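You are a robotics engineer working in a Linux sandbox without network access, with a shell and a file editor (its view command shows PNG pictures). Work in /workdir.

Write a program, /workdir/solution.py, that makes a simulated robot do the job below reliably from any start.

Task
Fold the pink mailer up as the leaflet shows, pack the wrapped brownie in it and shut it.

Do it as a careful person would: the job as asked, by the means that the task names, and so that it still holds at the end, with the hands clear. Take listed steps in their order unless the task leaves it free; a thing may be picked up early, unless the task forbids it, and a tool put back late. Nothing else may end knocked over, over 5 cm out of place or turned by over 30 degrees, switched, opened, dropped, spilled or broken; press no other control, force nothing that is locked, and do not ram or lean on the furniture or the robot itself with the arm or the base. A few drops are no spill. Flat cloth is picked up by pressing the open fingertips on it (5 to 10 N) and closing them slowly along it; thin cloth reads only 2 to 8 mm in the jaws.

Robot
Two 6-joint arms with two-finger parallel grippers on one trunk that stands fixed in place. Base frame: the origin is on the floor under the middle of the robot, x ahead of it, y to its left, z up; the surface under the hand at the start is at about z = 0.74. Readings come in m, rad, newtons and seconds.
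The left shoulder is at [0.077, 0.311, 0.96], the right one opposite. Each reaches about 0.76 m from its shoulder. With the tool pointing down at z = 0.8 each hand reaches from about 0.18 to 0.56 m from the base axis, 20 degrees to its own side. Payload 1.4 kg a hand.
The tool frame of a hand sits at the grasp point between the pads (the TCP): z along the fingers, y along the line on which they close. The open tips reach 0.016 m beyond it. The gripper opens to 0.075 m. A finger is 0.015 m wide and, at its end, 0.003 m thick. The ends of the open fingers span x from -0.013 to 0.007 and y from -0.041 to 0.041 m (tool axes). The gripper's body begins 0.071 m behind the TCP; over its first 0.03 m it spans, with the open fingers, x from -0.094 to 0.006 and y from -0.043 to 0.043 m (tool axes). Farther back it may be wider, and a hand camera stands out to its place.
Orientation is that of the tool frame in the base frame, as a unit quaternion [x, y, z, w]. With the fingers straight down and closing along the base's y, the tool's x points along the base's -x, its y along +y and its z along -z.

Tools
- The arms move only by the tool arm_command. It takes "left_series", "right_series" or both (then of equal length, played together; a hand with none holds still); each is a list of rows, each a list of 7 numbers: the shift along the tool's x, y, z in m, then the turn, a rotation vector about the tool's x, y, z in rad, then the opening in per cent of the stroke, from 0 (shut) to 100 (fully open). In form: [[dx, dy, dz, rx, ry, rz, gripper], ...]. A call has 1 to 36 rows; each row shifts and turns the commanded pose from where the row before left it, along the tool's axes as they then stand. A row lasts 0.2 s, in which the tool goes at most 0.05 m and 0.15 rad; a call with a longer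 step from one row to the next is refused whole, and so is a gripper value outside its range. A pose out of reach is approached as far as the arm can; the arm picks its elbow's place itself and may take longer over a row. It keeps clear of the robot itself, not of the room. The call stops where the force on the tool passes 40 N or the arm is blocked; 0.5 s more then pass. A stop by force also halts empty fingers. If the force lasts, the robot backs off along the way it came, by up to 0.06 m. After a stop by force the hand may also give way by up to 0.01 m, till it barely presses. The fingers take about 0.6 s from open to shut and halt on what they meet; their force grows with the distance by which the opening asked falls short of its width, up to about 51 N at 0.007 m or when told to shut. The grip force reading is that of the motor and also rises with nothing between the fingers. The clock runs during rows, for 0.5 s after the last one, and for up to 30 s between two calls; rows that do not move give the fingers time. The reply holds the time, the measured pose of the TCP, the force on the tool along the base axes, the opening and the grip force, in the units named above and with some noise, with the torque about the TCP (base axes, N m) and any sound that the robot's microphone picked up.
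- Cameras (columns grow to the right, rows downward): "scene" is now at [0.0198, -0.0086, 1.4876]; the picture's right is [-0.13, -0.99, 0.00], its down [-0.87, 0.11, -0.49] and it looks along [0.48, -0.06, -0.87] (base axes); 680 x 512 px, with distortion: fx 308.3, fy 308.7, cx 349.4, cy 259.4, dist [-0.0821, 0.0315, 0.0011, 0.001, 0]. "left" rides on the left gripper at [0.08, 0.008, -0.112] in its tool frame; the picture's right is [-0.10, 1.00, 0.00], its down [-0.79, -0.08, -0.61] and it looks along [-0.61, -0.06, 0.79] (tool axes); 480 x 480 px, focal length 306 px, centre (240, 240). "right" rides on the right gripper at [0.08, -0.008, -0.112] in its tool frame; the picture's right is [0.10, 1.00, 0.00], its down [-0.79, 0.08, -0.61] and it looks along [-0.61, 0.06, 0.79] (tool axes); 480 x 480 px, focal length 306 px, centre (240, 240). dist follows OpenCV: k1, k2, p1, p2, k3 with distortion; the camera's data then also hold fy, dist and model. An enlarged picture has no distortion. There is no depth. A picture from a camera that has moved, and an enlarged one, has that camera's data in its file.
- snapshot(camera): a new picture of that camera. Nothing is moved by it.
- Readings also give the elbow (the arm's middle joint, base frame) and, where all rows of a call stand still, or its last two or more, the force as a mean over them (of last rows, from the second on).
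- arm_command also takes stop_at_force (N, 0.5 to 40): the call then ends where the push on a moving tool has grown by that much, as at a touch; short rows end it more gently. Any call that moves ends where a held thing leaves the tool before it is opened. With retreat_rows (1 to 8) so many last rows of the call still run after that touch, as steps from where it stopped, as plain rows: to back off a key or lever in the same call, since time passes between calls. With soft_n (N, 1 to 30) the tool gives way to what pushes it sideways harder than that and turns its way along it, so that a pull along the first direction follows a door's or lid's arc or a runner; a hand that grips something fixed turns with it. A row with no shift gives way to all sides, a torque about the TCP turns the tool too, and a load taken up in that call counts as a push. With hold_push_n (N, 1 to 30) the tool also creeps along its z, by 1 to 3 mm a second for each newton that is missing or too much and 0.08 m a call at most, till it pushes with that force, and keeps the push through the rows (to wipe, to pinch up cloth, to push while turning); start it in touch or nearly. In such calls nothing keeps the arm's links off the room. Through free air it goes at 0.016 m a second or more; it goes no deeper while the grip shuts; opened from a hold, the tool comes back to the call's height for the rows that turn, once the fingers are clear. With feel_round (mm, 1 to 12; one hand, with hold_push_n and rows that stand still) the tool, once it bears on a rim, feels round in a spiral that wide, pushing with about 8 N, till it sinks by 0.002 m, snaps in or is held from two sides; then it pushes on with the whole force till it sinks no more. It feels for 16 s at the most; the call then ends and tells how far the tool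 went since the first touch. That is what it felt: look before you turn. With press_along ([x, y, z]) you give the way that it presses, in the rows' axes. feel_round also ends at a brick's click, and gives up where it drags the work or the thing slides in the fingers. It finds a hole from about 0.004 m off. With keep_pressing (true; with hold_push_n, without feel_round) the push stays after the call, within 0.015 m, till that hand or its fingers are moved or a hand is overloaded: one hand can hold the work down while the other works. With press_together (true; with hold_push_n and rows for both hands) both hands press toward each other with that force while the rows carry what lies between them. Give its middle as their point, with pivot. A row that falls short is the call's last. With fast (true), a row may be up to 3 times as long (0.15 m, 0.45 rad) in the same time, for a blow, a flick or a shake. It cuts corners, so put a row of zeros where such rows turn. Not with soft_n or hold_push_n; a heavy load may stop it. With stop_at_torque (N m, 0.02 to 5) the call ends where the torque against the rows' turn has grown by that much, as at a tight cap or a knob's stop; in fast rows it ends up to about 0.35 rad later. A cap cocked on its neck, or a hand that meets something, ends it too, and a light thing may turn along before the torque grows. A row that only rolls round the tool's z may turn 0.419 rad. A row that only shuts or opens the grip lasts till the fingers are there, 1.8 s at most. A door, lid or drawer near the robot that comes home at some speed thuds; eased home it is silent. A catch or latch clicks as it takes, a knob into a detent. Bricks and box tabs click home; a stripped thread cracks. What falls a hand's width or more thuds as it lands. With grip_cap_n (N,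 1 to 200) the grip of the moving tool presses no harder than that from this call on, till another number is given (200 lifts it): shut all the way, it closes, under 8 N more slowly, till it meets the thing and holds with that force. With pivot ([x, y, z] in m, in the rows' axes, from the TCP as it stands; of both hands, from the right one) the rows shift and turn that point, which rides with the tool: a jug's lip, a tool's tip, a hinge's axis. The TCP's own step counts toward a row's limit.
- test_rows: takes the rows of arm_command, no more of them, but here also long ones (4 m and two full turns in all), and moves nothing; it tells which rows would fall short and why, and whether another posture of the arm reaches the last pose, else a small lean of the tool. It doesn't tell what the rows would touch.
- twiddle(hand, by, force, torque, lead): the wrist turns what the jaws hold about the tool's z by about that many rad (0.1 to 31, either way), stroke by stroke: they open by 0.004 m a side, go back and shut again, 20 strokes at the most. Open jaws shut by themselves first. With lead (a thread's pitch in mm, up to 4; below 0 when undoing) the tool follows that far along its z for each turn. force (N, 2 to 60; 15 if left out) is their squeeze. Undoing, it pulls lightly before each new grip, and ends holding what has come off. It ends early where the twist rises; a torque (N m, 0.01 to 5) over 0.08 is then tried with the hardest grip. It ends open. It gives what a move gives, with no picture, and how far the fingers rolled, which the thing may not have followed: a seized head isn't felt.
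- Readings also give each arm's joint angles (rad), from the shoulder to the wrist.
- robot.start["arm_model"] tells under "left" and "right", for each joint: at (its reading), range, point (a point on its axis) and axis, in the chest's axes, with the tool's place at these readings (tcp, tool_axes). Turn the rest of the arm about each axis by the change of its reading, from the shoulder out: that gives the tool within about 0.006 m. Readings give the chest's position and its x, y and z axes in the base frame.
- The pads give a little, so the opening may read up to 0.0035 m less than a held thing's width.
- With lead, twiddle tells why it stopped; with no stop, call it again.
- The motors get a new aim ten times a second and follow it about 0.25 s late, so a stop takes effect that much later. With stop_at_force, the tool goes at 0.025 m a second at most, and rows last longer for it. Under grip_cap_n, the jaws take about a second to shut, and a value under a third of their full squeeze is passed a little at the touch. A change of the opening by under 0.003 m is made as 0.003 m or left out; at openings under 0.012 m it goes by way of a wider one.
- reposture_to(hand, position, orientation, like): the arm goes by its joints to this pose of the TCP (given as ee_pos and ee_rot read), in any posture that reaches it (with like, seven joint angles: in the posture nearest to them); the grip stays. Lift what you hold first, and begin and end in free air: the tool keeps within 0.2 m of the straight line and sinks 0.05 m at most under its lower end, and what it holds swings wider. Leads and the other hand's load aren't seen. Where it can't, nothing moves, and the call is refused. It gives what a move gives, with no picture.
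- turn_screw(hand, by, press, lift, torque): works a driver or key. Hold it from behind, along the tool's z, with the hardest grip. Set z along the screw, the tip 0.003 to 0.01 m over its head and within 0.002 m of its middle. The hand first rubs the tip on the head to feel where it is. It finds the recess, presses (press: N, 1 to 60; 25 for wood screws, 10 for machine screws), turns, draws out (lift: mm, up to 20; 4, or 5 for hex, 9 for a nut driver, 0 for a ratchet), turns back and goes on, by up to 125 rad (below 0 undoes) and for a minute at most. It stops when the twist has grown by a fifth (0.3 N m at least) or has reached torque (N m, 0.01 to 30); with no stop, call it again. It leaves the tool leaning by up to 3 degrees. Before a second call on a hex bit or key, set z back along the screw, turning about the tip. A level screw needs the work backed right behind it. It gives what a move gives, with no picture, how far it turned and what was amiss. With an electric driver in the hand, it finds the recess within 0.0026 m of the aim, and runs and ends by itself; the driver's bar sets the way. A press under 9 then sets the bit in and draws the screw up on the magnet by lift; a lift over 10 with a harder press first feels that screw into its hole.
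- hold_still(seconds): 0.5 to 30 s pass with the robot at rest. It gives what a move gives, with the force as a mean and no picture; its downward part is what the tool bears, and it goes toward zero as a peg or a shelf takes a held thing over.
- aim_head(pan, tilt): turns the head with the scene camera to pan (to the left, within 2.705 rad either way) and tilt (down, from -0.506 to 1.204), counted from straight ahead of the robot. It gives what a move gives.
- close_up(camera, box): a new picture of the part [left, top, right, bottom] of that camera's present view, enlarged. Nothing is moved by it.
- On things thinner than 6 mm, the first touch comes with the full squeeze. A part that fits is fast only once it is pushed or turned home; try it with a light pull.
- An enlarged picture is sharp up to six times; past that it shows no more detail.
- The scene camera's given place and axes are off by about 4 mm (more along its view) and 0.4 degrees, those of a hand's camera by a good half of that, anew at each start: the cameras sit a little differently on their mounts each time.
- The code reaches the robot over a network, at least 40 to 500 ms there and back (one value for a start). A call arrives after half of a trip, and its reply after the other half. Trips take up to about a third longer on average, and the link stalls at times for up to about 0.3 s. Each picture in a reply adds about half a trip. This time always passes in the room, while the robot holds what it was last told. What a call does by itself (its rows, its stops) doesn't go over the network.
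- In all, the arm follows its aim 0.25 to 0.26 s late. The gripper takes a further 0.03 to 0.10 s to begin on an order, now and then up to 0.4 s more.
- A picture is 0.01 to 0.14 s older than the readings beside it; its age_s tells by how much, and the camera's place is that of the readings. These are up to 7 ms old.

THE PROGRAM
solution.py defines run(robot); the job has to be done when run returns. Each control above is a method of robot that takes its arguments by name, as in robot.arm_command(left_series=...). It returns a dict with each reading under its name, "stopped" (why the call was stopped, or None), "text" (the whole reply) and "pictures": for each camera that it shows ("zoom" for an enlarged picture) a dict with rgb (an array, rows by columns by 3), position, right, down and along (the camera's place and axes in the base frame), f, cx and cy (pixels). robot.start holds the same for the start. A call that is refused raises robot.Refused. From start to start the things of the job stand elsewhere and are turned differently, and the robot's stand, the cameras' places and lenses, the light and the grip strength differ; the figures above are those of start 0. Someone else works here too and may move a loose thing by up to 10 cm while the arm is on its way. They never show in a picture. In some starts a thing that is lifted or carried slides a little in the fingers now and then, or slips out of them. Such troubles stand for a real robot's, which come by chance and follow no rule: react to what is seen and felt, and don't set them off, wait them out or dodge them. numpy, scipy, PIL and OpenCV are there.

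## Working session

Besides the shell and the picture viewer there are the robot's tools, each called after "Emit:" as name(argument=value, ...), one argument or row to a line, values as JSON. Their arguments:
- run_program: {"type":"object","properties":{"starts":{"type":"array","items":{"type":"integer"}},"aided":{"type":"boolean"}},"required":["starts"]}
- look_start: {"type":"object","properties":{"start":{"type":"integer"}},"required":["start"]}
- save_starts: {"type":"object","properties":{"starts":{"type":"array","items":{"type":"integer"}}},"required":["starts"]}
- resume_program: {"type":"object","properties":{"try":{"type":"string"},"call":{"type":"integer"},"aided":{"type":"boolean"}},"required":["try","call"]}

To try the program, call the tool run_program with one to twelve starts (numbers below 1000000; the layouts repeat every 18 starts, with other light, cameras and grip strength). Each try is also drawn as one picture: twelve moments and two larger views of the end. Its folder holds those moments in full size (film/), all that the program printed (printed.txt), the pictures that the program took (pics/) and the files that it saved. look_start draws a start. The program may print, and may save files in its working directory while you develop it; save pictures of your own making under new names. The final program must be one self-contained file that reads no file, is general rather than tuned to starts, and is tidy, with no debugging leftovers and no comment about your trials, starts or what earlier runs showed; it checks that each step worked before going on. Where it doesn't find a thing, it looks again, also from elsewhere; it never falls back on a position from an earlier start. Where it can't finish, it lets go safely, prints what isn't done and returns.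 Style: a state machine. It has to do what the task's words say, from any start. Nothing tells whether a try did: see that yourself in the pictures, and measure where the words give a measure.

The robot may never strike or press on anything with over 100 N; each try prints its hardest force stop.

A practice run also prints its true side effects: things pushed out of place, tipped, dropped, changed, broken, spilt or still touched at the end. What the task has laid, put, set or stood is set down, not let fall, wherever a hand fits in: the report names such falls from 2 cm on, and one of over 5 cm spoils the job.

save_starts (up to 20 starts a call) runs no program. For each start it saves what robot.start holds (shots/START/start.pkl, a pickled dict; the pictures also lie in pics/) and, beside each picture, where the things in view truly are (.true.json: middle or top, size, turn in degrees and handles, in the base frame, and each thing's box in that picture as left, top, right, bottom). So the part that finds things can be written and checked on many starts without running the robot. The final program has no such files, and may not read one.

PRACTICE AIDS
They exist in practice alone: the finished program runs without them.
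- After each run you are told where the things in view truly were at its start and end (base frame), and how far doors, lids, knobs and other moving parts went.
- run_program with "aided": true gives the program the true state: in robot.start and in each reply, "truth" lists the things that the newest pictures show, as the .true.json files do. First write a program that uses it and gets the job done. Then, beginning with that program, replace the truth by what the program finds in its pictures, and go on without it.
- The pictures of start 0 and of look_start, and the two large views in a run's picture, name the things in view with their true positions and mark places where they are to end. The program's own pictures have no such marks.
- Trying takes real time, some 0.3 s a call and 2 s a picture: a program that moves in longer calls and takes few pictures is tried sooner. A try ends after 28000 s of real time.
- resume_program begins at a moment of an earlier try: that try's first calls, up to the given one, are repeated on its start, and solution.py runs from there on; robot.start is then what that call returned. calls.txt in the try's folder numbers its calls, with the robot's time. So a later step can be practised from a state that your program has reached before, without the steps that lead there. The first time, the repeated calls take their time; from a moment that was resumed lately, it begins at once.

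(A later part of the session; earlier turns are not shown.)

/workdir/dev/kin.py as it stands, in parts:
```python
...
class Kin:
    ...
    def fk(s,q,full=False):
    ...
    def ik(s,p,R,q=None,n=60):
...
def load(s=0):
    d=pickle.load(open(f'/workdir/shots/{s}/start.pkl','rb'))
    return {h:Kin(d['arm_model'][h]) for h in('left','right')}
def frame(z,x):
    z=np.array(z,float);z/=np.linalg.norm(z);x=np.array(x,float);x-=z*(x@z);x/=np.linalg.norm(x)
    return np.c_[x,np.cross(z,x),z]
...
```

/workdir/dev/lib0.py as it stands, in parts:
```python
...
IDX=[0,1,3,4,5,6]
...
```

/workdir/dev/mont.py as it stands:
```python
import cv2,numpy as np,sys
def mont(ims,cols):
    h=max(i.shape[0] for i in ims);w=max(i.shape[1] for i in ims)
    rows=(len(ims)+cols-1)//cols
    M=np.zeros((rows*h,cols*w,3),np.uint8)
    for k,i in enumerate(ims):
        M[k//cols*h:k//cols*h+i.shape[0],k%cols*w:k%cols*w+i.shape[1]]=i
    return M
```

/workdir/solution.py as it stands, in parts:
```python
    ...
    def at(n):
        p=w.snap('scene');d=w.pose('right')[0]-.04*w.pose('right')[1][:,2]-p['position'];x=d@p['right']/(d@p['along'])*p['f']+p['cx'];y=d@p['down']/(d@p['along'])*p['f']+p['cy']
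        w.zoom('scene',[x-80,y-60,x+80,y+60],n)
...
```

View /workdir/view/a.png

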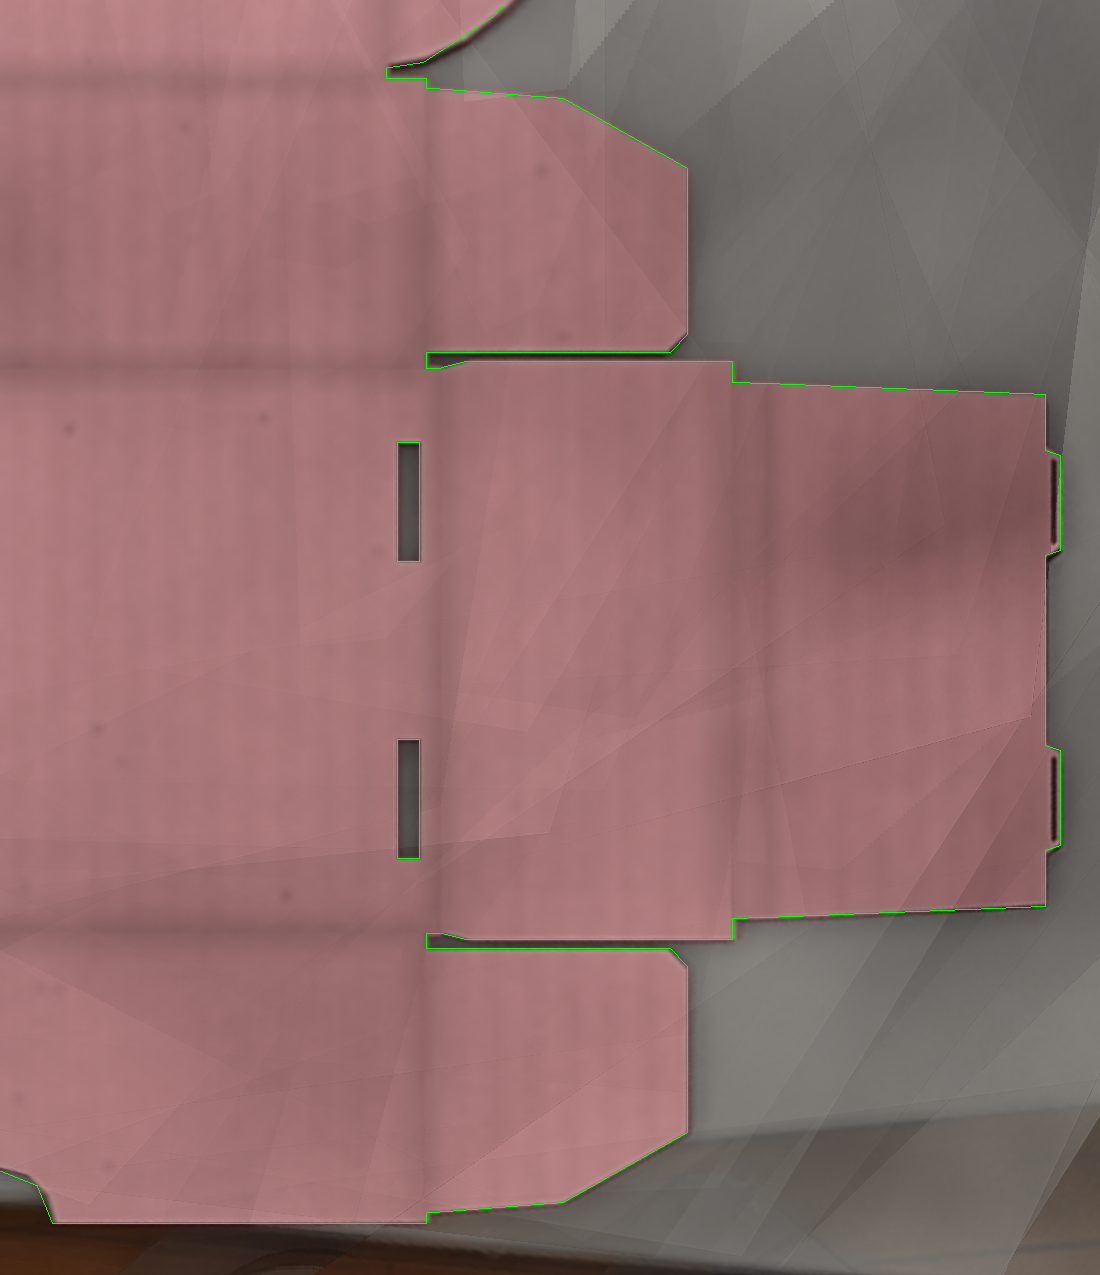

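```bash
cd /workdir
cat > dev/ident2.py <<'E'
import sys;sys.path.insert(0,'/workdir/dev')
from lib0 import *
np.set_printoptions(precision=2)
am,log=pickle.load(open('/workdir/runs/004_start5/log.pkl','rb'))
for h in('right','left'):
    K=Kin(am[h],(0.0001,.0001,.9601));A=[];B=[];prev=None;D=[]
    for L in log[:47]:
        r=L['r'];q=np.array(r[h+'_joint angles'])[IDX];qc,e=K.ik(*L['cmd'][h],q);p,R,J,Pt=K.fk(q,True)
        if prev is not None and np.abs(qc-prev).max()>1e-3:
            A.append((J,qc-q));B.append(np.r_[r[h+'_force'],r[h+'_wrist_torque']])
            com=p+R@[-.04,0,-.12];tau=np.array([J[3:,j]@(np.cross(com-Pt[j],[0,0,-8.])+(j<3)*np.cross((Pt[3]+Pt[2])/2-Pt[j],[0,0,-15.])+(j<2)*np.cross((Pt[2]-Pt[1])/2,[0,0,-15])) for j in range(6)])
            D.append((qc-q,qc-prev,tau))
        prev=qc
    B=np.array(B)
    from scipy.optimize import least_squares
    for nm in('damp','ridgeT'):
      def f(x):
        o=[]
        for J,e in A:
            t=-x[:6]*e
            if nm=='damp': w=np.linalg.solve(J@J.T+x[6]**2*np.eye(6),J@t)
            else: w=np.linalg.solve(J@J.T+np.diag([x[6]**2]*3+[x[7]**2]*3),J@t)
            o.append(w)
        return ((np.array(o)-B)*[1,1,1,20,20,20]).ravel()
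      s=least_squares(f,[80,80,80,10,10,10,.02,.1]);print(h,nm,s.x,s.fun.reshape(-1,6).std(0))
    E,DQ,T=map(np.array,zip(*D))
    for j in range(6):
        k=abs(DQ[:,j])>.1;s=np.sign(DQ[k,j]);X=np.c_[s,s*abs(T[k,j]),T[k,j]];x=np.linalg.lstsq(X,E[k,j]*1000,rcond=None)[0]
        print(j,k.sum(),x,'res',(E[k,j]*1000-X@x).std().round(1),'tau',T[k,j].min().round(1),T[k,j].max().round(1))
import json
from mont import mont
ims=[]
for s in range(9):
  for h in('left','right'):
    im=cv2.imread(f'/workdir/shots/{s}/pics/000_{h}.png');ims.append(cv2.resize(im[170:240,130:350],None,fx=1.5,fy=1.5))
    if s<4:
        d=pickle.load(open(f'/workdir/shots/{s}/start.pkl','rb'));p=d['pictures'][h];R=Ro.from_quat(d[h+'_ee_rot']).as_matrix()
        print(s,h,p['f'],p['cx'],p['cy'],R.T@(p['position']-d[h+'_ee_pos'])*1000,R.T@p['along'],d['pictures']['scene']['f'])
cv2.imwrite('/workdir/view/a.png',mont(ims,4))
E
python3 dev/ident2.py
```

```text
right damp [ -7.31  12.42 133.35   6.17   4.51   2.58   0.29   0.1 ] [5.98 3.31 1.81 1.55 2.44 1.85]
right ridgeT [10.05 18.87 15.59  9.05 11.24  5.6  -0.    1.17] [7.15 3.98 1.57 1.32 2.2  0.89]
0 14 [4.73 0.   0.  ] res 3.4 tau 0.0 0.0
1 17 [16.36  1.6  -0.71] res 3.6 tau 3.7 10.8
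2 16 [-44.55  17.79   0.56] res 7.6 tau 3.1 4.0
3 17 [ 18.67 126.14  47.78] res 8.9 tau -0.2 0.5
4 18 [25.2   4.38 -4.2 ] res 9.1 tau 0.0 0.2
5 23 [  31.09  106.27 -234.86] res 9.0 tau -0.0 0.0
left damp [-16.95   4.67 134.55   5.54   4.72   2.65   0.26   0.1 ] [5.47 4.26 1.47 2.49 3.05 2.62]
left ridgeT [ 54.54  52.84 306.28  10.66  39.9   30.35   0.2    3.2 ] [3.02 2.31 1.1  1.49 2.26 1.35]
0 19 [3.48 0.   0.  ] res 1.7 tau 0.0 0.0
1 23 [10.46  1.94 -0.22] res 3.0 tau 4.4 10.1
2 23 [15.31  0.92 -1.59] res 9.7 tau 3.0 4.0
3 19 [ 30.24  20.01 -19.69] res 11.1 tau -0.2 0.4
4 14 [30.31 13.61 30.72] res 7.1 tau -0.1 0.2
5 18 [ 29.51 841.87 379.06] res 7.5 tau -0.0 0.0
0 left 306.1 240.0 240.0 [  79.59    7.69 -111.75] [-0.61 -0.06  0.79] 308.3
0 right 306.1 240.0 240.0 [  79.66   -7.58 -112.72] [-0.61  0.06  0.79] 308.3
1 left 306.1 240.0 240.0 [  79.4     7.27 -112.09] [-0.61 -0.06  0.79] 341.9
1 right 306.1 240.0 240.0 [  79.56   -7.43 -112.15] [-0.61  0.06  0.79] 341.9
2 left 306.1 240.0 240.0 [  79.74    8.31 -111.95] [-0.61 -0.06  0.79] 365.7
2 right 306.1 240.0 240.0 [  79.21   -7.33 -112.49] [-0.61  0.06  0.79] 365.7
3 left 306.1 240.0 240.0 [  79.57    7.71 -111.91] [-0.61 -0.06  0.79] 347.5
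3 right 306.1 240.0 240.0 [  79.44   -7.33 -112.56] [-0.61  0.06  0.79] 347.5
```

View /workdir/view/a.png

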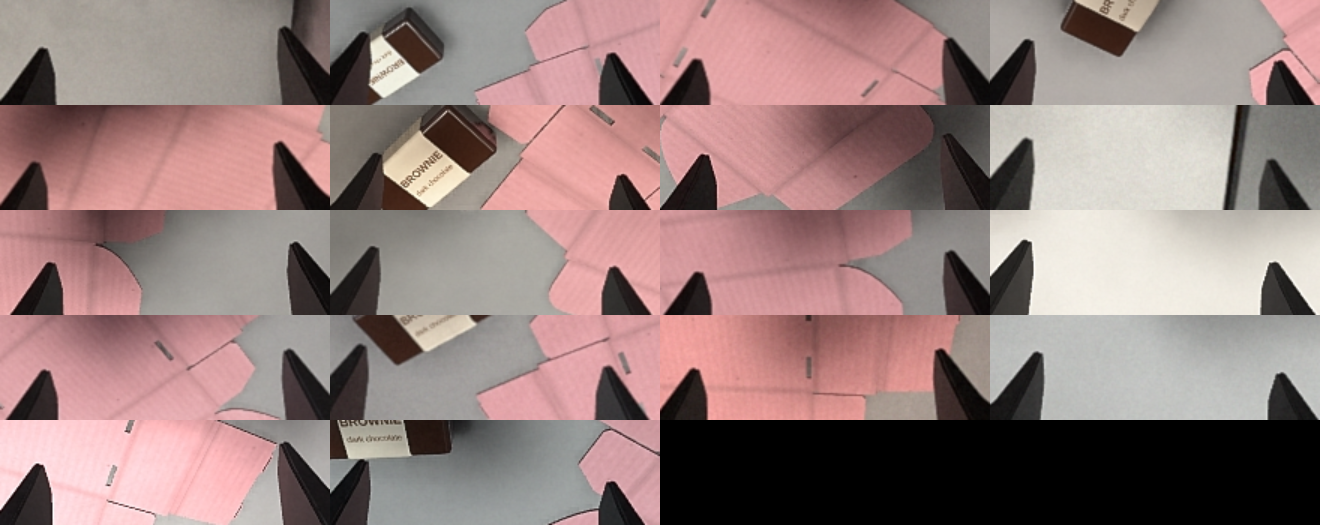

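```bash
cd /workdir; mkdir -p src state; cat > src/a_base.py <<'E'
import itertools

import cv2
import numpy as np
from scipy.optimize import least_squares
from scipy.spatial.transform import Rotation

MM = 0.001
DEG = np.pi / 180
X, Y, Z = np.eye(3)


class Trouble(Exception):
    """A step cannot be finished."""


# ---------------------------------------------------------------- geometry

def unit(v):
    v = np.asarray(v, float)
    return v / np.linalg.norm(v)


def rot(v):
    return cv2.Rodrigues(np.asarray(v, float))[0]


def rotvec(R):
    return Rotation.from_matrix(R).as_rotvec()


def pose(p=(0, 0, 0), R=None):
    T = np.eye(4)
    T[:3, 3] = p
    if R is not None:
        T[:3, :3] = R
    return T


def pose6(x):
    return pose(x[:3], rot(x[3:]))


def inv(T):
    return pose(-T[:3, :3].T @ T[:3, 3], T[:3, :3].T)


def apply(T, p):
    return np.asarray(p, float) @ T[:3, :3].T + T[:3, 3]


def shifted(T, d):
    return pose(T[:3, 3] + d, T[:3, :3])


def turn_about(point, v):
    R = rot(v)
    return pose(point - R @ point, R)


def gap6(A, B):
    """Shift and turn that lead from pose A to pose B."""
    return np.r_[B[:3, 3] - A[:3, 3], rotvec(B[:3, :3] @ A[:3, :3].T)]


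def blend(A, B, t):
    d = gap6(A, B) * t
    return pose(A[:3, 3] + d[:3], rot(d[3:]) @ A[:3, :3])


def facing(z, x):
    """Rotation with the fingers along z and the camera's side towards x."""
    z = unit(z)
    x = unit(np.asarray(x, float) - z * np.dot(x, z))
    return np.c_[x, np.cross(z, x), z]


E
cat > src/b_arm.py <<'E'
# -------------------------------------------------------------------- arms

JOINTS = [0, 1, 3, 4, 5, 6]
STIFFNESS = np.array([80, 80, 80, 10, 10, 10.0])      # N m / rad
STROKE = 0.075
TIP = np.array([0.0, 0.0, 0.016])                     # middle of the fingers' ends, from the TCP
TIP_CORNER = np.array([0.003, 0.0385, 0.016])         # what the hand camera sees of an open finger's end
# Expected size of each calibration term: base, joint zeros, camera mount, gear play, sag.
CALIBRATION_SPREAD = np.r_[[0.01] * 3, [0.02] * 3, [0.06] * 6, [0.004] * 3, [0.01] * 3, [0.002] * 6, [0.1] * 6]


class Chain:
    """The arm's kinematics as the motors know them."""

    def __init__(self, model, chest):
        self.at = np.array(model["at"])[JOINTS]
        self.low, self.high = np.array(model["range"])[JOINTS].T
        self.point = np.array(model["point"])[JOINTS] + chest
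        self.axis = np.array([unit(model["axis"][j]) for j in JOINTS])
        axes = Rotation.from_matrix(np.array(model["tool_axes"]).T).as_matrix()
        self.tool = pose(np.array(model["tcp"]) + chest, axes)

    def forward(self, q):
        """Tool pose, joint axes and joint points."""
        R, t = np.eye(3), np.zeros(3)
        axes, points = np.empty((6, 3)), np.empty((6, 3))
        for j in range(6):
            axes[j], points[j] = R @ self.axis[j], R @ self.point[j] + t
            R = R @ rot(self.axis[j] * (q[j] - self.at[j]))
            t = points[j] - R @ self.point[j]
        return pose(t, R) @ self.tool, axes, points

    def jacobian(self, q, at=(0, 0, 0)):
        T, axes, points = self.forward(q)
        return np.vstack([np.cross(axes, apply(T, at) - points).T, axes.T])

    def weight_torque(self, q):
        T, axes, points = self.forward(q)
        moment = np.cross(apply(T, [-0.04, 0, -0.12]) - points, -8 * Z)
        moment[:3] += np.cross((points[2] + points[3]) / 2 - points[:3], -15 * Z)
        moment[:2] += np.cross((points[2] - points[1]) / 2, -15 * Z)
        return (axes * moment).sum(1)


class Arm:
    """One arm: where its fingertips truly are, and what to command to get them somewhere."""

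    def __init__(self, name, start):
        self.name = name
        self.side = 1 if name == "right" else -1
        self.chain = Chain(start["arm_model"][name], start["chest position"])
        self.aim = self.read_pose(start)
        self.mount = inv(self.aim) @ Picture(start["pictures"][name]).pose
        self.grip = 100.0
        self.way = np.zeros(6)                        # the way each joint last moved
        self.push = np.zeros(3)
        self.drag = np.array([[0.004, 0.012, 0.021, 0.033, 0.028, 0.033]] * 2)
        self.terms = np.zeros(len(CALIBRATION_SPREAD))
        self.tip_from_camera = inv(self.mount) @ pose(TIP)
        self.update(start)
        self.goal = self.tip

    def read_pose(self, reply):
        return pose(reply[self.name + "_ee_pos"], Rotation.from_quat(reply[self.name + "_ee_rot"]).as_matrix())

    def update(self, reply):
        q = np.array(reply[self.name + "_joint angles"])[JOINTS]
        weight = np.array([3, 3, 3, 0.4, 0.4, 0.4])
        A = self.chain.jacobian(q) * weight[:, None]
        miss = gap6(self.chain.forward(q)[0], self.read_pose(reply)) * weight
        self.q = q + np.linalg.solve(A.T @ A + np.eye(6), A.T @ miss)
        self.gap = reply[self.name + "_finger_gap"]
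        self.force = np.array(reply[self.name + "_force"])

    def camera_at(self, q, way, terms=None):
        t = self.terms if terms is None else terms
        sag = t[24:30] * self.chain.weight_torque(q) / STIFFNESS
        T = self.chain.forward(q + t[6:12] + (t[18:24] - 0.0025) * way + sag)[0]
        base = shifted(turn_about(self.chain.point[0], t[3:6]), t[:3])
        return base @ T @ pose6(t[12:18]) @ self.mount

    def tip_at(self, q, way):
        return self.camera_at(q, way) @ self.tip_from_camera

    @property
    def camera(self):
        return self.camera_at(self.q, self.way)

    @property
    def tip(self):
        return self.tip_at(self.q, self.way)

    def solve(self, T, q=None):
        """Joint readings that put the fingertips at T, or None if T is out of reach."""
        q = self.chain.at if q is None else q
        weight = np.array([1, 1, 1, 0.2, 0.2, 0.2])
        for _ in range(50):
            miss = gap6(self.tip_at(q, 0), T) * weight
            if np.abs(miss).max() < 5e-5:
                return q
            A = self.chain.jacobian(q, TIP) * weight[:, None]
            step = np.linalg.solve(A.T @ A + 1e-5 * np.eye(6), A.T @ miss)
            q = np.clip(q + step * min(1, 0.4 / np.abs(step).max()), self.chain.low + 0.06, self.chain.high - 0.06)
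        return None

    def friction(self, q, way):
        """How far the command has to lead each joint to keep it moving that way."""
        lead = np.where(way > 0, self.drag[0], self.drag[1])
        lead[1] += 0.0018 * abs(self.chain.weight_torque(q)[1])
        return lead * way

    def plan(self, steps):
        """Motor aims and grips, row by row, for a list of Steps."""
        rows, reached, way = [], self.q.copy(), self.way.copy()
        q, T, push = self.q, self.goal, self.push
        for step in steps:
            end = T if step.pose is None else step.pose
            grip = self.grip if step.grip is None else step.grip
            d = gap6(T, end)
            n = max(step.rows, int(np.ceil(max(np.linalg.norm(d[:3]), 0.17 * np.linalg.norm(d[3:])) / step.pace)))
            for k in range(1, n + 1):
                q = self.solve(blend(T, end, k / n), q)
                if q is None:
                    raise Trouble(f"the {self.name} hand cannot reach {np.round(end[:3, 3], 3)}")
                need = q - (self.terms[18:24] - 0.0025) * way - reached
                moving = np.abs(need) > 0.0015
                new_way = np.where(moving, np.sign(need), way)
                if k == 1 and (new_way != way).any():
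                    rows.append((self.motor_aim(reached, new_way, push), self.grip))
                way = new_way
                reached = np.where(moving, q - (self.terms[18:24] - 0.0025) * way, reached)
                force = push + (step.push - push) * k / n
                rows.append((self.motor_aim(reached, way, force), self.grip + (grip - self.grip) * k / n))
            T, push, self.grip = end, step.push, grip
        self.goal, self.push, self.way, self.planned = T, push, way, reached
        return rows

    def motor_aim(self, q, way, force):
        lean = self.chain.jacobian(q, TIP)[:3].T @ force / STIFFNESS
        return self.chain.forward(np.clip(q + self.friction(q, way) + lean, self.chain.low, self.chain.high))[0]

    def calibrate(self, views):
        """Fit the arm's errors to (joints, ways, true camera pose) triples."""
        weight = np.r_[[1 / 0.0006] * 3, [1 / 0.003] * 3]

        def misses(x):
            gaps = [gap6(self.camera_at(q, way, x * CALIBRATION_SPREAD), T) * weight for q, way, T in views]
            return np.r_[np.concatenate(gaps), x]

        fit = least_squares(misses, self.terms / CALIBRATION_SPREAD, loss="soft_l1", f_scale=2, max_nfev=15)
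        self.terms = fit.x * CALIBRATION_SPREAD
        self.goal = self.tip
        return fit.fun[:6 * len(views)].reshape(-1, 6) / weight


class Step:
    """A straight piece of a hand's path: end pose, metres a row, opening, and force to bear on the work."""

    def __init__(self, pose=None, pace=0.02, grip=None, push=(0, 0, 0), rows=1):
        self.pose, self.pace, self.grip, self.push, self.rows = pose, pace, grip, np.array(push, float), rows


class Hands:
    """Both arms behind the robot's arm_command."""

    def __init__(self, robot):
        self.robot = robot
        self.left, self.right = Arm("left", robot.start), Arm("right", robot.start)
        self.both = (self.left, self.right)
        self.reply = robot.start

    def take(self, reply):
        self.reply = reply
        for arm in self.both:
            arm.update(reply)

    def move(self, paths, **options):
        """Play {arm: [Step, ...]} together."""
        plans = {arm: arm.plan(steps) for arm, steps in paths.items()}
        series = {arm: [] for arm in plans}
        for k in range(max(map(len, plans.values()))):
            ends = {arm: rows[min(k, len(rows) - 1)] for arm, rows in plans.items()}
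            gaps = [gap6(arm.aim, T) for arm, (T, _) in ends.items()]
            parts = 1 + int(max(max(np.linalg.norm(d[:3]) / 0.049, np.linalg.norm(d[3:]) / 0.148) for d in gaps))
            for arm, (T, grip) in ends.items():
                for left_over in range(parts, 0, -1):
                    nxt = blend(arm.aim, T, 1 / left_over)
                    d = inv(arm.aim) @ nxt
                    series[arm].append([*map(float, d[:3, 3]), *map(float, rotvec(d[:3, :3])), float(np.clip(grip, 0, 100))])
                    arm.aim = nxt
        for k in range(0, max(map(len, series.values())), 36):
            rows = {arm.name + "_series": r[k:k + 36] for arm, r in series.items()}
            self.take(self.robot.arm_command(**rows, **options))
            if self.reply["stopped"]:
                raise Trouble("the arms were stopped: " + str(self.reply["stopped"]))


E
cat > src/c_see.py <<'E'
# ---------------------------------------------------------------- pictures

class Picture:
    """A picture with its camera's lens and pose."""

    def __init__(self, data, camera=None):
        self.rgb = np.ascontiguousarray(data["rgb"])
        axes = Rotation.from_matrix(np.c_[data["right"], data["down"], data["along"]]).as_matrix()
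        self.pose = pose(data["position"], axes) if camera is None else camera
        self.f = np.array([data["f"], data.get("fy", data["f"])])
        self.centre = np.array([data["cx"], data["cy"]]) - 0.5
        self.dist = np.array(data["dist"]) if "dist" in data else None

    def project(self, points, camera=None):
        T = self.pose if camera is None else camera
        d = (points - T[:3, 3]) @ T[:3, :3]
        xy = d[..., :2] / np.maximum(d[..., 2:], 1e-3)
        if self.dist is not None:
            k1, k2, p1, p2, k3 = self.dist
            x, y = xy[..., 0], xy[..., 1]
            r = np.minimum(x * x + y * y, 3)
            g = 1 + r * (k1 + r * (k2 + r * k3))
            xy = np.stack([x * g + 2 * p1 * x * y + p2 * (r + 2 * x * x),
                           y * g + p1 * (r + 2 * y * y) + 2 * p2 * x * y], -1)
        return xy * self.f + self.centre


E
cat > dev/tips.py <<'E'
exec(open('/workdir/src/a_base.py').read()+open('/workdir/src/c_see.py').read())
import pickle
np.set_printoptions(precision=1,suppress=True)
def corner(g,x0):
    x0=int(x0);c=g[165:235,x0-22:x0+22];dark=np.percentile(c[-12:],10)
    m=(c<dark+30).astype('u1');n,lab,st,_=cv2.connectedComponentsWithStats(m);k=1+np.argmax(st[1:,4]*(st[1:,1]+st[1:,3]==len(m)));m=lab==k
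    top=st[k,1];x=int(np.nonzero(m[top])[0].mean())
    if top<5 or x<8 or x>35:return None
    w=c[top-4:top+5,x-7:x+8];bg=np.median(w[:2])
    if w[:2].std()>8 or bg<dark+70: return None
    a=np.clip((bg-w)/(bg-dark),0,1);a[a<.12]=0
    y=top-4+len(w)-.5-a[:,5:10].sum(0).max();r=a[4:7];return np.array([x0-22+x-7+(r*np.arange(15)).sum()/r.sum(),165+y])
o=[]
for s in range(18):
  d=pickle.load(open(f'/workdir/shots/{s}/start.pkl','rb'))
  for h in('left','right'):
    P=Picture(d['pictures'][h]);T=pose(d[h+'_ee_pos'],Rotation.from_quat(d[h+'_ee_rot']).as_matrix());C=inv(T)@P.pose
    g=P.rgb.max(2).astype('f4');cs=[corner(g,x) for x in(158,320)]
    if any(c is None for c in cs):continue
    f=lambda x:(P.project(np.array([[0,-.0385,0],[0,.0385,0]])+x,C)-cs).ravel()
    r=least_squares(f,[0,0,.016]);o.append(np.r_[r.x*1000,r.fun])
o=np.array(o);print(len(o),o.mean(0),np.median(o,0),o.std(0))
E
python3 dev/tips.py
```

```text
19 [ 7.6 -0.1 11.5 -0.   0.1  0.  -0.1] [ 7.  -0.1 11.9 -0.   0.1  0.  -0.1] [2.  1.4 2.4 0.  0.3 0.  0.3]
```

```bash
cd /workdir; sed -i 's/^TIP_CORNER = np.array(\[0.003, 0.0385, 0.016\])  /TIP_CORNER = np.array([0.0045, 0.0397, 0.0157])/' src/b_arm.py; cat > src/d_mailer.py <<'E'
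# -------------------------------------------------------------- the mailer
# Its frame: origin on the table under the middle of the floor, x to the right, y to the lid.

TABLE_Z = 0.74
CARD = 0.0027


def _panels():
    """name: (parent, point on the crease, axis that folds it up, outline), all in mm on the flat blank."""
    def whole(half):
        return half + [(-u, v) for u, v in half[::-1]]

    def flip(outline, su, sv):
        return [(su * u, sv * v) for u, v in outline][::su * sv]

    panels = {
        "floor": (None, (0, 0), X, whole([(85.2, -56.5), (88.3, -56.5), (88.3, 56.5), (85.2, 56.5)])),
        "front": ("floor", (0, -56.5), -X, whole([(3.7, -104.6), (7.4, -107.1), (10.4, -114.5), (85.2, -114.5), (85.2, -56.5)])),
        "back": ("floor", (0, 56.5), X, whole([(85.2, 56.5), (85.2, 114.5), (77.2, 114.5)])),
        "lid": ("back", (0, 114.5), X, whole([(77.2, 114.5), (77.2, 116.5), (77.2, 217.3), (77.2, 223.8), (72.2, 223.8)])),
        "tuck": ("lid", (0, 223.8), X, whole([(72.2, 223.8), (72.2, 256), (70.7, 263.6), (66.4, 270.1), (60, 274.5), (52, 276)])),
    }
    ear = [(85.2, 59.6), (134, 59.6), (137.4, 63.2), (137.4, 96.4), (112.6, 110.4), (85.2, 112.5)]
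    wing = [(77.2, 116.5), (84.6, 117.6), (92, 121.2), (98.6, 126.8), (112.6, 143), (126, 163.5), (126, 200.4), (77.2, 217.3)]
    outer = [(88.3, -56.5), (93, -57.8), (146.3, -57.8), (146.3, -53.6), (146.3, 53.6), (146.3, 57.8), (93, 57.8), (88.3, 56.5)]
    top = [(146.3, -53.6), (153, -53.4), (153, 53.4), (146.3, 53.6)]
    inner = [(153, -53.4), (209, -51.2), (209, -40), (212, -39), (212, -20), (209, -19),
             (209, 19), (212, 20), (212, 39), (209, 40), (209, 51.2), (153, 53.4)]
    for side, s in (("right", 1), ("left", -1)):
        panels[side + " front ear"] = ("front", (85.2 * s, 0), -Y * s, flip(ear, s, -1))
        panels[side + " back ear"] = ("back", (85.2 * s, 0), -Y * s, flip(ear, s, 1))
        panels[side + " wing"] = ("lid", (77 * s, 0), -Y * s, flip(wing, s, 1))
        panels[side + " outer"] = ("floor", (88.3 * s, 0), -Y * s, flip(outer, s, 1))
        panels[side + " top"] = (side + " outer", (146.3 * s, 0), -Y * s, flip(top, s, 1))
        panels[side + " inner"] = (side + " top", (153 * s, 0), -Y * s, flip(inner, s, 1))
    return panels


PANELS = _panels()
NAMES = list(PANELS)
SLOTS = [[(a, c), (a, d), (b, d), (b, c)] for a, b in ((79.4, 83.8), (-83.8, -79.4)) for c, d in ((17.8, 41.6), (-41.6, -17.8))]


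def draw_blank(scale, size, turn):
    """Mask of the flat blank seen from above, its floor's middle in the middle; rows run along -y."""
    mask = np.zeros((size, size), np.uint8)
    R = rot(Z * turn)[:2, :2]
    for *_, outline in PANELS.values():
        xy = np.array(outline) * MM @ R.T / scale * [1, -1] + size // 2
        cv2.fillPoly(mask, [np.int32(xy * 16)], 1, shift=4)
    return mask


def _rim():
    """Points along the cut edges of the flat blank's upper face, and their outward normals."""
    mask = draw_blank(0.0005, 1200, 0)
    points, normals = [], []
    for outline, hole in [(p[3], False) for p in PANELS.values()] + [(s, True) for s in SLOTS]:
        corners = np.array(outline, float)
        for a, b in zip(corners, np.roll(corners, -1, 0)):
            length = np.linalg.norm(b - a)
            n = np.array([b[1] - a[1], a[0] - b[0]]) / length
            count = int(length / 3)
            for t in (np.arange(count) + 0.5) / max(count, 1):
                p = a + t * (b - a)
                u, v = p + 3.5 * n
                if abs(p[0]) < 210 and (hole or not mask[round(600 - 2 * v), round(600 + 2 * u)]):
                    points.append([*(p * MM), CARD])
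                    normals.append([*n, 0])
    return np.array(points), np.array(normals)


RIM, RIM_NORMAL = _rim()


def tints(rgb):
    """Red and blue over green, as parts of the brightness, and the red level."""
    im = cv2.GaussianBlur(rgb.astype(np.float32), (0, 0), 0.7)
    total = im.sum(2) + 20
    return (im[..., 0] - im[..., 1]) / total, (im[..., 2] - im[..., 1]) / total, np.ascontiguousarray(im[..., 0])


def pinkness(rgb):
    """From 0 to 1, how much each pixel has the card's colour."""
    red, blue, level = tints(rgb)
    likely = (red > 0.07) & (red < 0.2) & (np.abs(blue) < 0.05) & (level > 0.75 * np.percentile(level, 80))
    r0, b0 = (np.median(red[likely]), np.median(blue[likely])) if likely.sum() > 300 else (0.125, 0.012)
    return np.exp(-((red - r0) / (0.5 * r0)) ** 4 - ((blue - b0) / 0.05) ** 4) * np.clip((level - 50) / 30, 0, 1)


def hand_mask():
    """Pixels of a hand camera that its own open gripper leaves free."""
    mask = np.ones((480, 480), np.uint8)
    gripper = [(0, 290), (145, 175), (175, 175), (170, 325), (298, 335), (298, 175), (335, 175), (480, 300), (480, 480), (0, 480)]
    cv2.fillPoly(mask, [np.array(gripper)], 0)
    return mask


def fit_rim(picture, place, x, spread, free=None, reach=(30, 30, 20, 14, 8, 5, 3, 3, 3)):
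    """Fit x so that the flat blank's rim falls on the picture's edges; place(x) is the camera in the blank's frame.

    Returns x and the count of rim points that were met, and of those in view.
    """
    pink, level = pinkness(picture.rgb), tints(picture.rgb)[2]
    free = np.ones(pink.shape, np.uint8) if free is None else free
    x, index = np.array(x, float), np.arange(len(RIM))
    for far in reach:
        camera = place(x)
        at = picture.project(RIM, camera)
        along = picture.project(RIM + 1e-4 * np.cross(Z, RIM_NORMAL), camera) - at
        out = np.c_[along[:, 1], -along[:, 0]] / (np.linalg.norm(along, axis=1)[:, None] + 1e-12)
        out *= np.sign(((picture.project(RIM + 1e-4 * RIM_NORMAL, camera) - at) * out).sum(1))[:, None]
        t = np.arange(-far - 2, far + 2.1, 0.5)
        line = (at[:, None] + t[:, None] * out[:, None]).astype(np.float32)
        profile = cv2.remap(pink if far > 5 else level, line, None, cv2.INTER_LINEAR)
        if far <= 5:
            profile *= 2 / (profile.max(1, keepdims=True) + 1)
        drop = profile[:, :-2] - profile[:, 2:]
        k = np.clip((drop * np.exp(-0.5 * (t[1:-1] / far) ** 2)).argmax(1), 1, drop.shape[1] - 2)
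        a, b, c = (drop[index, k + j] for j in (-1, 0, 1))
        offset = t[k + 1] + 0.5 * np.clip(0.5 * (a - c) / np.minimum(a - 2 * b + c, -1e-6), -1, 1)
        in_view = cv2.remap(free, line, None, cv2.INTER_NEAREST).min(1) > 0
        seen = in_view & (b > 0.08)
        J = np.stack([((picture.project(RIM, place(x + e)) - at) * out).sum(1) / 1e-5 for e in 1e-5 * np.eye(len(x))], 1)
        step = np.zeros(len(x))
        for n in range(8):
            w = seen / (1 + ((offset - J @ step) * (2 + n) / far) ** 2) ** 2
            step = np.linalg.solve((J.T * w) @ J + far * np.diag(np.asarray(spread) ** -2.0), (J.T * w) @ offset)
        x += step
    return x, int((seen & (np.abs(offset - J @ step) < 1.2)).sum()), int(in_view.sum())


def on_table(x):
    return pose([x[0], x[1], TABLE_Z], rot(Z * x[2]))


def table_grid(scale):
    """Points of the table's plane as a picture seen from above: columns along x, rows along -y."""
    gx, gy = np.meshgrid(np.arange(-0.1, 1.0, scale), np.arange(0.8, -0.7, -scale))
    return np.stack([gx, gy, np.full(gx.shape, TABLE_Z)], -1)


def find_blank(picture):
    """Rough x, y and turn of the flat blank in a scene picture, and how well it matches (0 to 1)."""
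    scale, size = 0.005, 121
    grid = table_grid(scale)
    pink = cv2.remap(pinkness(picture.rgb), picture.project(grid).astype(np.float32), None, cv2.INTER_LINEAR)
    best = (0, 0, 0, 0)
    for turn in np.arange(-180, 180, 3) * DEG:
        inside = draw_blank(scale, size, turn)
        around = cv2.dilate(inside, np.ones((9, 9), np.uint8)) - inside
        score = cv2.matchTemplate(pink, (inside / inside.sum() - around / around.sum()).astype(np.float32), cv2.TM_CCORR)
        _, value, _, (col, row) = cv2.minMaxLoc(score)
        best = max(best, (value, *grid[row + size // 2, col + size // 2, :2], turn))
    return np.array(best[1:]), best[0]


def finger_end(picture, near):
    """Pixel of the end of the dark finger that points up near the given pixel, or None."""
    x0, y0 = int(near[0]) - 22, int(near[1]) - 28
    level = picture.rgb[y0:y0 + 64, x0:x0 + 44].max(2).astype(np.float32)
    dark = np.percentile(level[-12:], 10)
    count, labels, stats, _ = cv2.connectedComponentsWithStats((level < dark + 30).astype(np.uint8))
    k = 1 + np.argmax(stats[1:, 4] * (stats[1:, 1] + stats[1:, 3] == len(level)))
    top = stats[k, 1]
    col = int(np.nonzero(labels[top] == k)[0].mean())
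    if not (5 <= top < 56 and 8 <= col <= 35):
        return None
    patch = level[top - 4:top + 5, col - 7:col + 8]
    behind = np.median(patch[:2])
    if patch[:2].std() > 8 or behind < dark + 70:
        return None
    cover = np.clip((behind - patch) / (behind - dark), 0, 1)
    cover[cover < 0.12] = 0
    middle = (cover[4:7] * np.arange(15)).sum() / cover[4:7].sum()
    return np.array([x0 + col - 7 + middle, y0 + top + 4.5 - cover[:, 5:10].sum(0).max()])


E
cat > dev/hook.py <<'E'

# ---- dev hooks
import pickle,glob,os,time
np.set_printoptions(precision=1,suppress=True,linewidth=220)
SHORT={'pink mailer':'box','wrapped brownie':'brownie'}
class Spy:
    def __init__(s,robot): s.r=robot;s.start=robot.start;s.Refused=robot.Refused;s.n=0;s.truth={};s.t=robot.start.get('t',0);s.eat(robot.start)
    def eat(s,r):
        for t in r.get('truth',[]):
            n=t['name'];n=SHORT.get(n,n.replace('pink mailer ','').replace(' wall','').replace('lid wing','wing').replace(' flap',''));s.truth[n]=dict(t,n=s.n)
        s.t=r.get('t',s.t)
    def __getattr__(s,k):
        f=getattr(s.r,k)
        def g(**kw):
            s.n+=1;r=f(**kw);s.eat(r)
            snd=[l for l in r['text'].split('\n') if l.split(':')[0] not in KNOWN and not l.startswith(('left_','right_','right joints','left joints'))] if k=='arm_command' else []
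            if snd:print('   >>',s.n,snd)
            return r
        return g
    def box(s):
        T=s.truth;b=T['box'];y=b['yaw']*DEG
        if 'front' in T and 'back' in T and T['front']['n']==s.n==T['back']['n']: pass
        return pose([b['centre'][0],b['centre'][1],TABLE_Z],rot(Z*y))
    def ang(s):
        ab=lambda n:''.join(w[0] for w in n.split()).upper() if ' ' in n else n
        b=s.truth.get('box',{})
        return 'box %s %s %s | '%(b.get('centre'),b.get('yaw'),b.get('tilt'))+' '.join('%s=%.0f%s'%(ab(n),s.truth[n]['now'],'' if s.truth[n]['n']==s.n else '?') for n in NAMES if n in s.truth and 'now' in s.truth[n] and abs(s.truth[n]['now'])>=1)
KNOWN={'t','chest position','chest axes','head pan, tilt'}
def flat(o):
    if isinstance(o,(Spy,)):return None
    return o
def save(job,name):
    spy=job.robot;job.robot=job.hands.robot=None
    def enc(o):
        return o
    import __main__
    d=dict(n=spy.n,t=spy.t,truth=spy.truth,job={k:v for k,v in job.__dict__.items() if k not in('hands','robot','left','right') and not isinstance(v,(Picture,Arm)) and not callable(v)},
           arms=[{k:v for k,v in a.__dict__.items() if k!='chain'} for a in job.hands.both],chains=[a.chain.__dict__ for a in job.hands.both],q=job.hands.reply['right_joint angles']+job.hands.reply['left_joint angles'])
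    job.robot=job.hands.robot=spy
    pickle.dump(d,open('/workdir/state/%s_%d_%.1f_%d.pkl'%(name,spy.n,spy.t,time.time()*1000%1e9),'wb'));print('== ckpt',name,'call',spy.n,'t',spy.t)
def restore(robot,cls):
    st=robot.start;best=None
    for f in sorted(glob.glob('/workdir/state/*.pkl'),key=os.path.getmtime):
        if abs(float(f.split('_')[-2])-st['t'])>8:continue
        d=pickle.load(open(f,'rb'));e=np.abs(np.array(d['q'])-(st['right_joint angles']+st['left_joint angles'])).max()+.01*abs(d['t']-st['t'])
        if best is None or e<=best[0]:best=(e,f,d)
    e,f,d=best;print('restored',f,'%.4f'%e)
    job=cls.__new__(cls);job.__dict__.update(d['job']);spy=Spy(robot);spy.n=d['n'];spy.truth={**d['truth']};spy.eat(st)
    H=Hands.__new__(Hands);arms=[]
    for a,c in zip(d['arms'],d['chains']):
        A=Arm.__new__(Arm);A.__dict__.update(a);A.chain=Chain.__new__(Chain);A.chain.__dict__.update(c);arms.append(A)
    H.left,H.right=arms;H.both=tuple(arms);H.robot=spy;H.take(st);job.hands=H;job.robot=spy;job.left,job.right=arms
    return job,os.path.basename(f).rsplit('_',3)[0]
E
cat > dev/exp_base.py <<'E'

DOWN=facing(-Z,-X)
def lean(out=0,fwd=0,spin=0,side=1):
    """tool leaning: body toward own side by out, toward robot by fwd; spin turns camera toward own side"""
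    return rot(X*side*out*DEG)@rot(-Y*fwd*DEG)@rot(Z*side*spin*DEG)@DOWN
class Exp:
    def __init__(s,robot):
        s.robot=Spy(robot);s.hands=Hands(s.robot);s.left,s.right=s.hands.both;s.k=0
    def park(s,*arms):
        s.hands.move({a:[Step(shifted(a.goal,Z*max(0,.9-a.goal[2,3])),.03),Step(pose([.27,-.33*a.side,.93],DOWN),.04)] for a in arms})
    def look(s,cam):
        p=Picture(s.robot.snapshot(camera=cam)['pictures'][cam])
        if cam!='scene':p.pose=getattr(s,cam).camera
        return p
    def shot(s,name,half=.2,at=(0,0,.04)):
        P=s.scene;c=P.project(apply(s.box,at));w=half*P.f[0]/np.linalg.norm(s.box[:3,3]-P.pose[:3,3])
        r=s.robot.close_up(camera='scene',box=[float(c[0]-w),float(c[1]-.75*w),float(c[0]+w),float(c[1]+.75*w)])
        s.k+=1;im=r['pictures']['zoom']['rgb'][...,::-1].copy();cv2.putText(im,name,(5,25),0,.8,(0,255,0),2);cv2.imwrite('s%03d.png'%s.k,im)
    def find(s):
        s.park(s.left,s.right);p=s.look('scene');x,sc=find_blank(p)
        x,n,nv=fit_rim(p,lambda x:inv(on_table(x))@p.pose,x,[.02,.02,.1],reach=(8,5,3,3));s.box=on_table(x);print('blank',x*[1000,1000,1/DEG],'%.2f'%sc,n,nv);p.rgb=None;s.scene_d=p.__dict__
    @property
    def scene(s):
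        p=Picture.__new__(Picture);p.__dict__.update(s.scene_d);return p
    def calibrate(s):
        for a in(s.right,s.left):
            views=[];ends=[[],[]];sd=a.side
            for u,v,h,o,f,sp in[(70,-20,150,10,10,0),(60,20,90,0,0,70),(30,-60,80,10,-15,10),(90,30,70,45,0,0),(40,-70,110,35,35,-20),(-10,0,90,25,0,90),(110,-60,70,50,-10,40),(20,40,100,15,30,30),(0,-50,70,5,0,0),(120,0,90,20,0,-40)]:
                T=s.box@pose(np.array([u*sd,v,h])*MM,lean(o,f,sp,sd).T.T);T[:3,:3]=lean(o,f,sp,sd)
                if a.solve(T) is None:print('unreach',u,v);continue
                s.hands.move({a:[Step(T,.025,100)]});p=s.look(a.name);C=inv(s.box)@p.pose
                place=lambda x:pose(C[:3,3]+x[:3],rot(x[3:])@C[:3,:3])
                x,n,nv=fit_rim(p,place,np.zeros(6),[.01]*3+[.1]*3,hand_mask())
                print(a.name,n,nv,x*1000,'q miss',(a.planned-a.q)*1000)
                if n>60 and n>.7*nv:views.append((a.q,a.way,s.box@place(x)));res=a.calibrate(views)
                for e,sg in zip(ends,(-1,1)):
                    c=finger_end(p,p.project(TIP_CORNER*[1,sg,1],a.mount))
                    if c is not None:e.append(c)
            cs=np.array([np.median(e,0) for e in ends]);r=least_squares(lambda x:(p.project(TIP_CORNER*[[1,-1,1],[1,1,1]]+x,a.mount)-cs).ravel(),np.zeros(3))
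            a.tip_from_camera=inv(a.mount)@pose(TIP+r.x);a.goal=a.tip
            print('res',res.std(0)*1000,'tips',[len(e) for e in ends],r.x*1000,'tool',a.terms[12:18]*1000,'off',a.terms[6:12]*1000,'base',a.terms[:6]*1000)
            s.park(a)
    def B(s,u,v,w,R): return s.box@pose(np.array([u,v,w])*MM,rot(Z*np.pi/2)@R)
    def say(s,tag,*arms):
        print(tag,s.robot.n,*['%s %s miss %s F %s g%.1f'%(a.name[0],apply(inv(s.box),a.tip[:3,3])*1000,s.box[:3,:3].T@(a.tip[:3,3]-a.goal[:3,3])*1000,a.force,a.gap*1000) for a in arms],s.robot.ang())
E
cat > dev/mk.sh <<'E'
#!/bin/bash
cd /workdir; cat src/[a-e]_*.py dev/hook.py dev/exp_base.py $1 > solution.py; python3 -m py_compile solution.py
E
chmod +x dev/mk.sh
cat > dev/e.py <<'E'
def run(robot):
    s=Exp(robot);s.find();s.calibrate();s.hands.move({a:[Step(grip=0,rows=3)] for a in s.hands.both});save(s,'cal')
    a=s.right;rg=np.random.default_rng(1);log=[]
    s.hands.move({a:[Step(s.B(100,0,80,lean(20)))]})
    for k in range(40):
        pace=[.003,.006,.012][k%3]
        T=s.B(*(np.array([100,0,80])+rg.uniform(-30,30,3)),lean(20+rg.uniform(-8,8)*(k>20),rg.uniform(-8,8)*(k>20)));q0=a.q
        s.hands.move({a:[Step(T,pace)]});print(pace,'dq',np.round((a.planned-q0)*1000),'miss',(a.q-a.planned)*a.way*1000,(a.tip[:3,3]-T[:3,3])*1000)
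    for o,f,sp in[(0,0,0),(30,0,0),(60,0,0),(30,0,90),(45,0,90),(0,30,0)]:
        s.hands.move({a:[Step(s.B(170,-100,60,lean(o,f,sp))),Step(s.B(170,-80,12,lean(o,f,sp)),.008)]})
        for w in(4,0,-4,-8,-12):
            s.hands.move({a:[Step(s.B(170,-80,w,lean(o,f,sp)),.003)]});s.say('touch %d %d %d w%d'%(o,f,sp,w),a)
        s.hands.move({a:[Step(s.B(170,-80,60,lean(o,f,sp)))]})
E
dev/mk.sh dev/e.py
```

```text
(no output)
```

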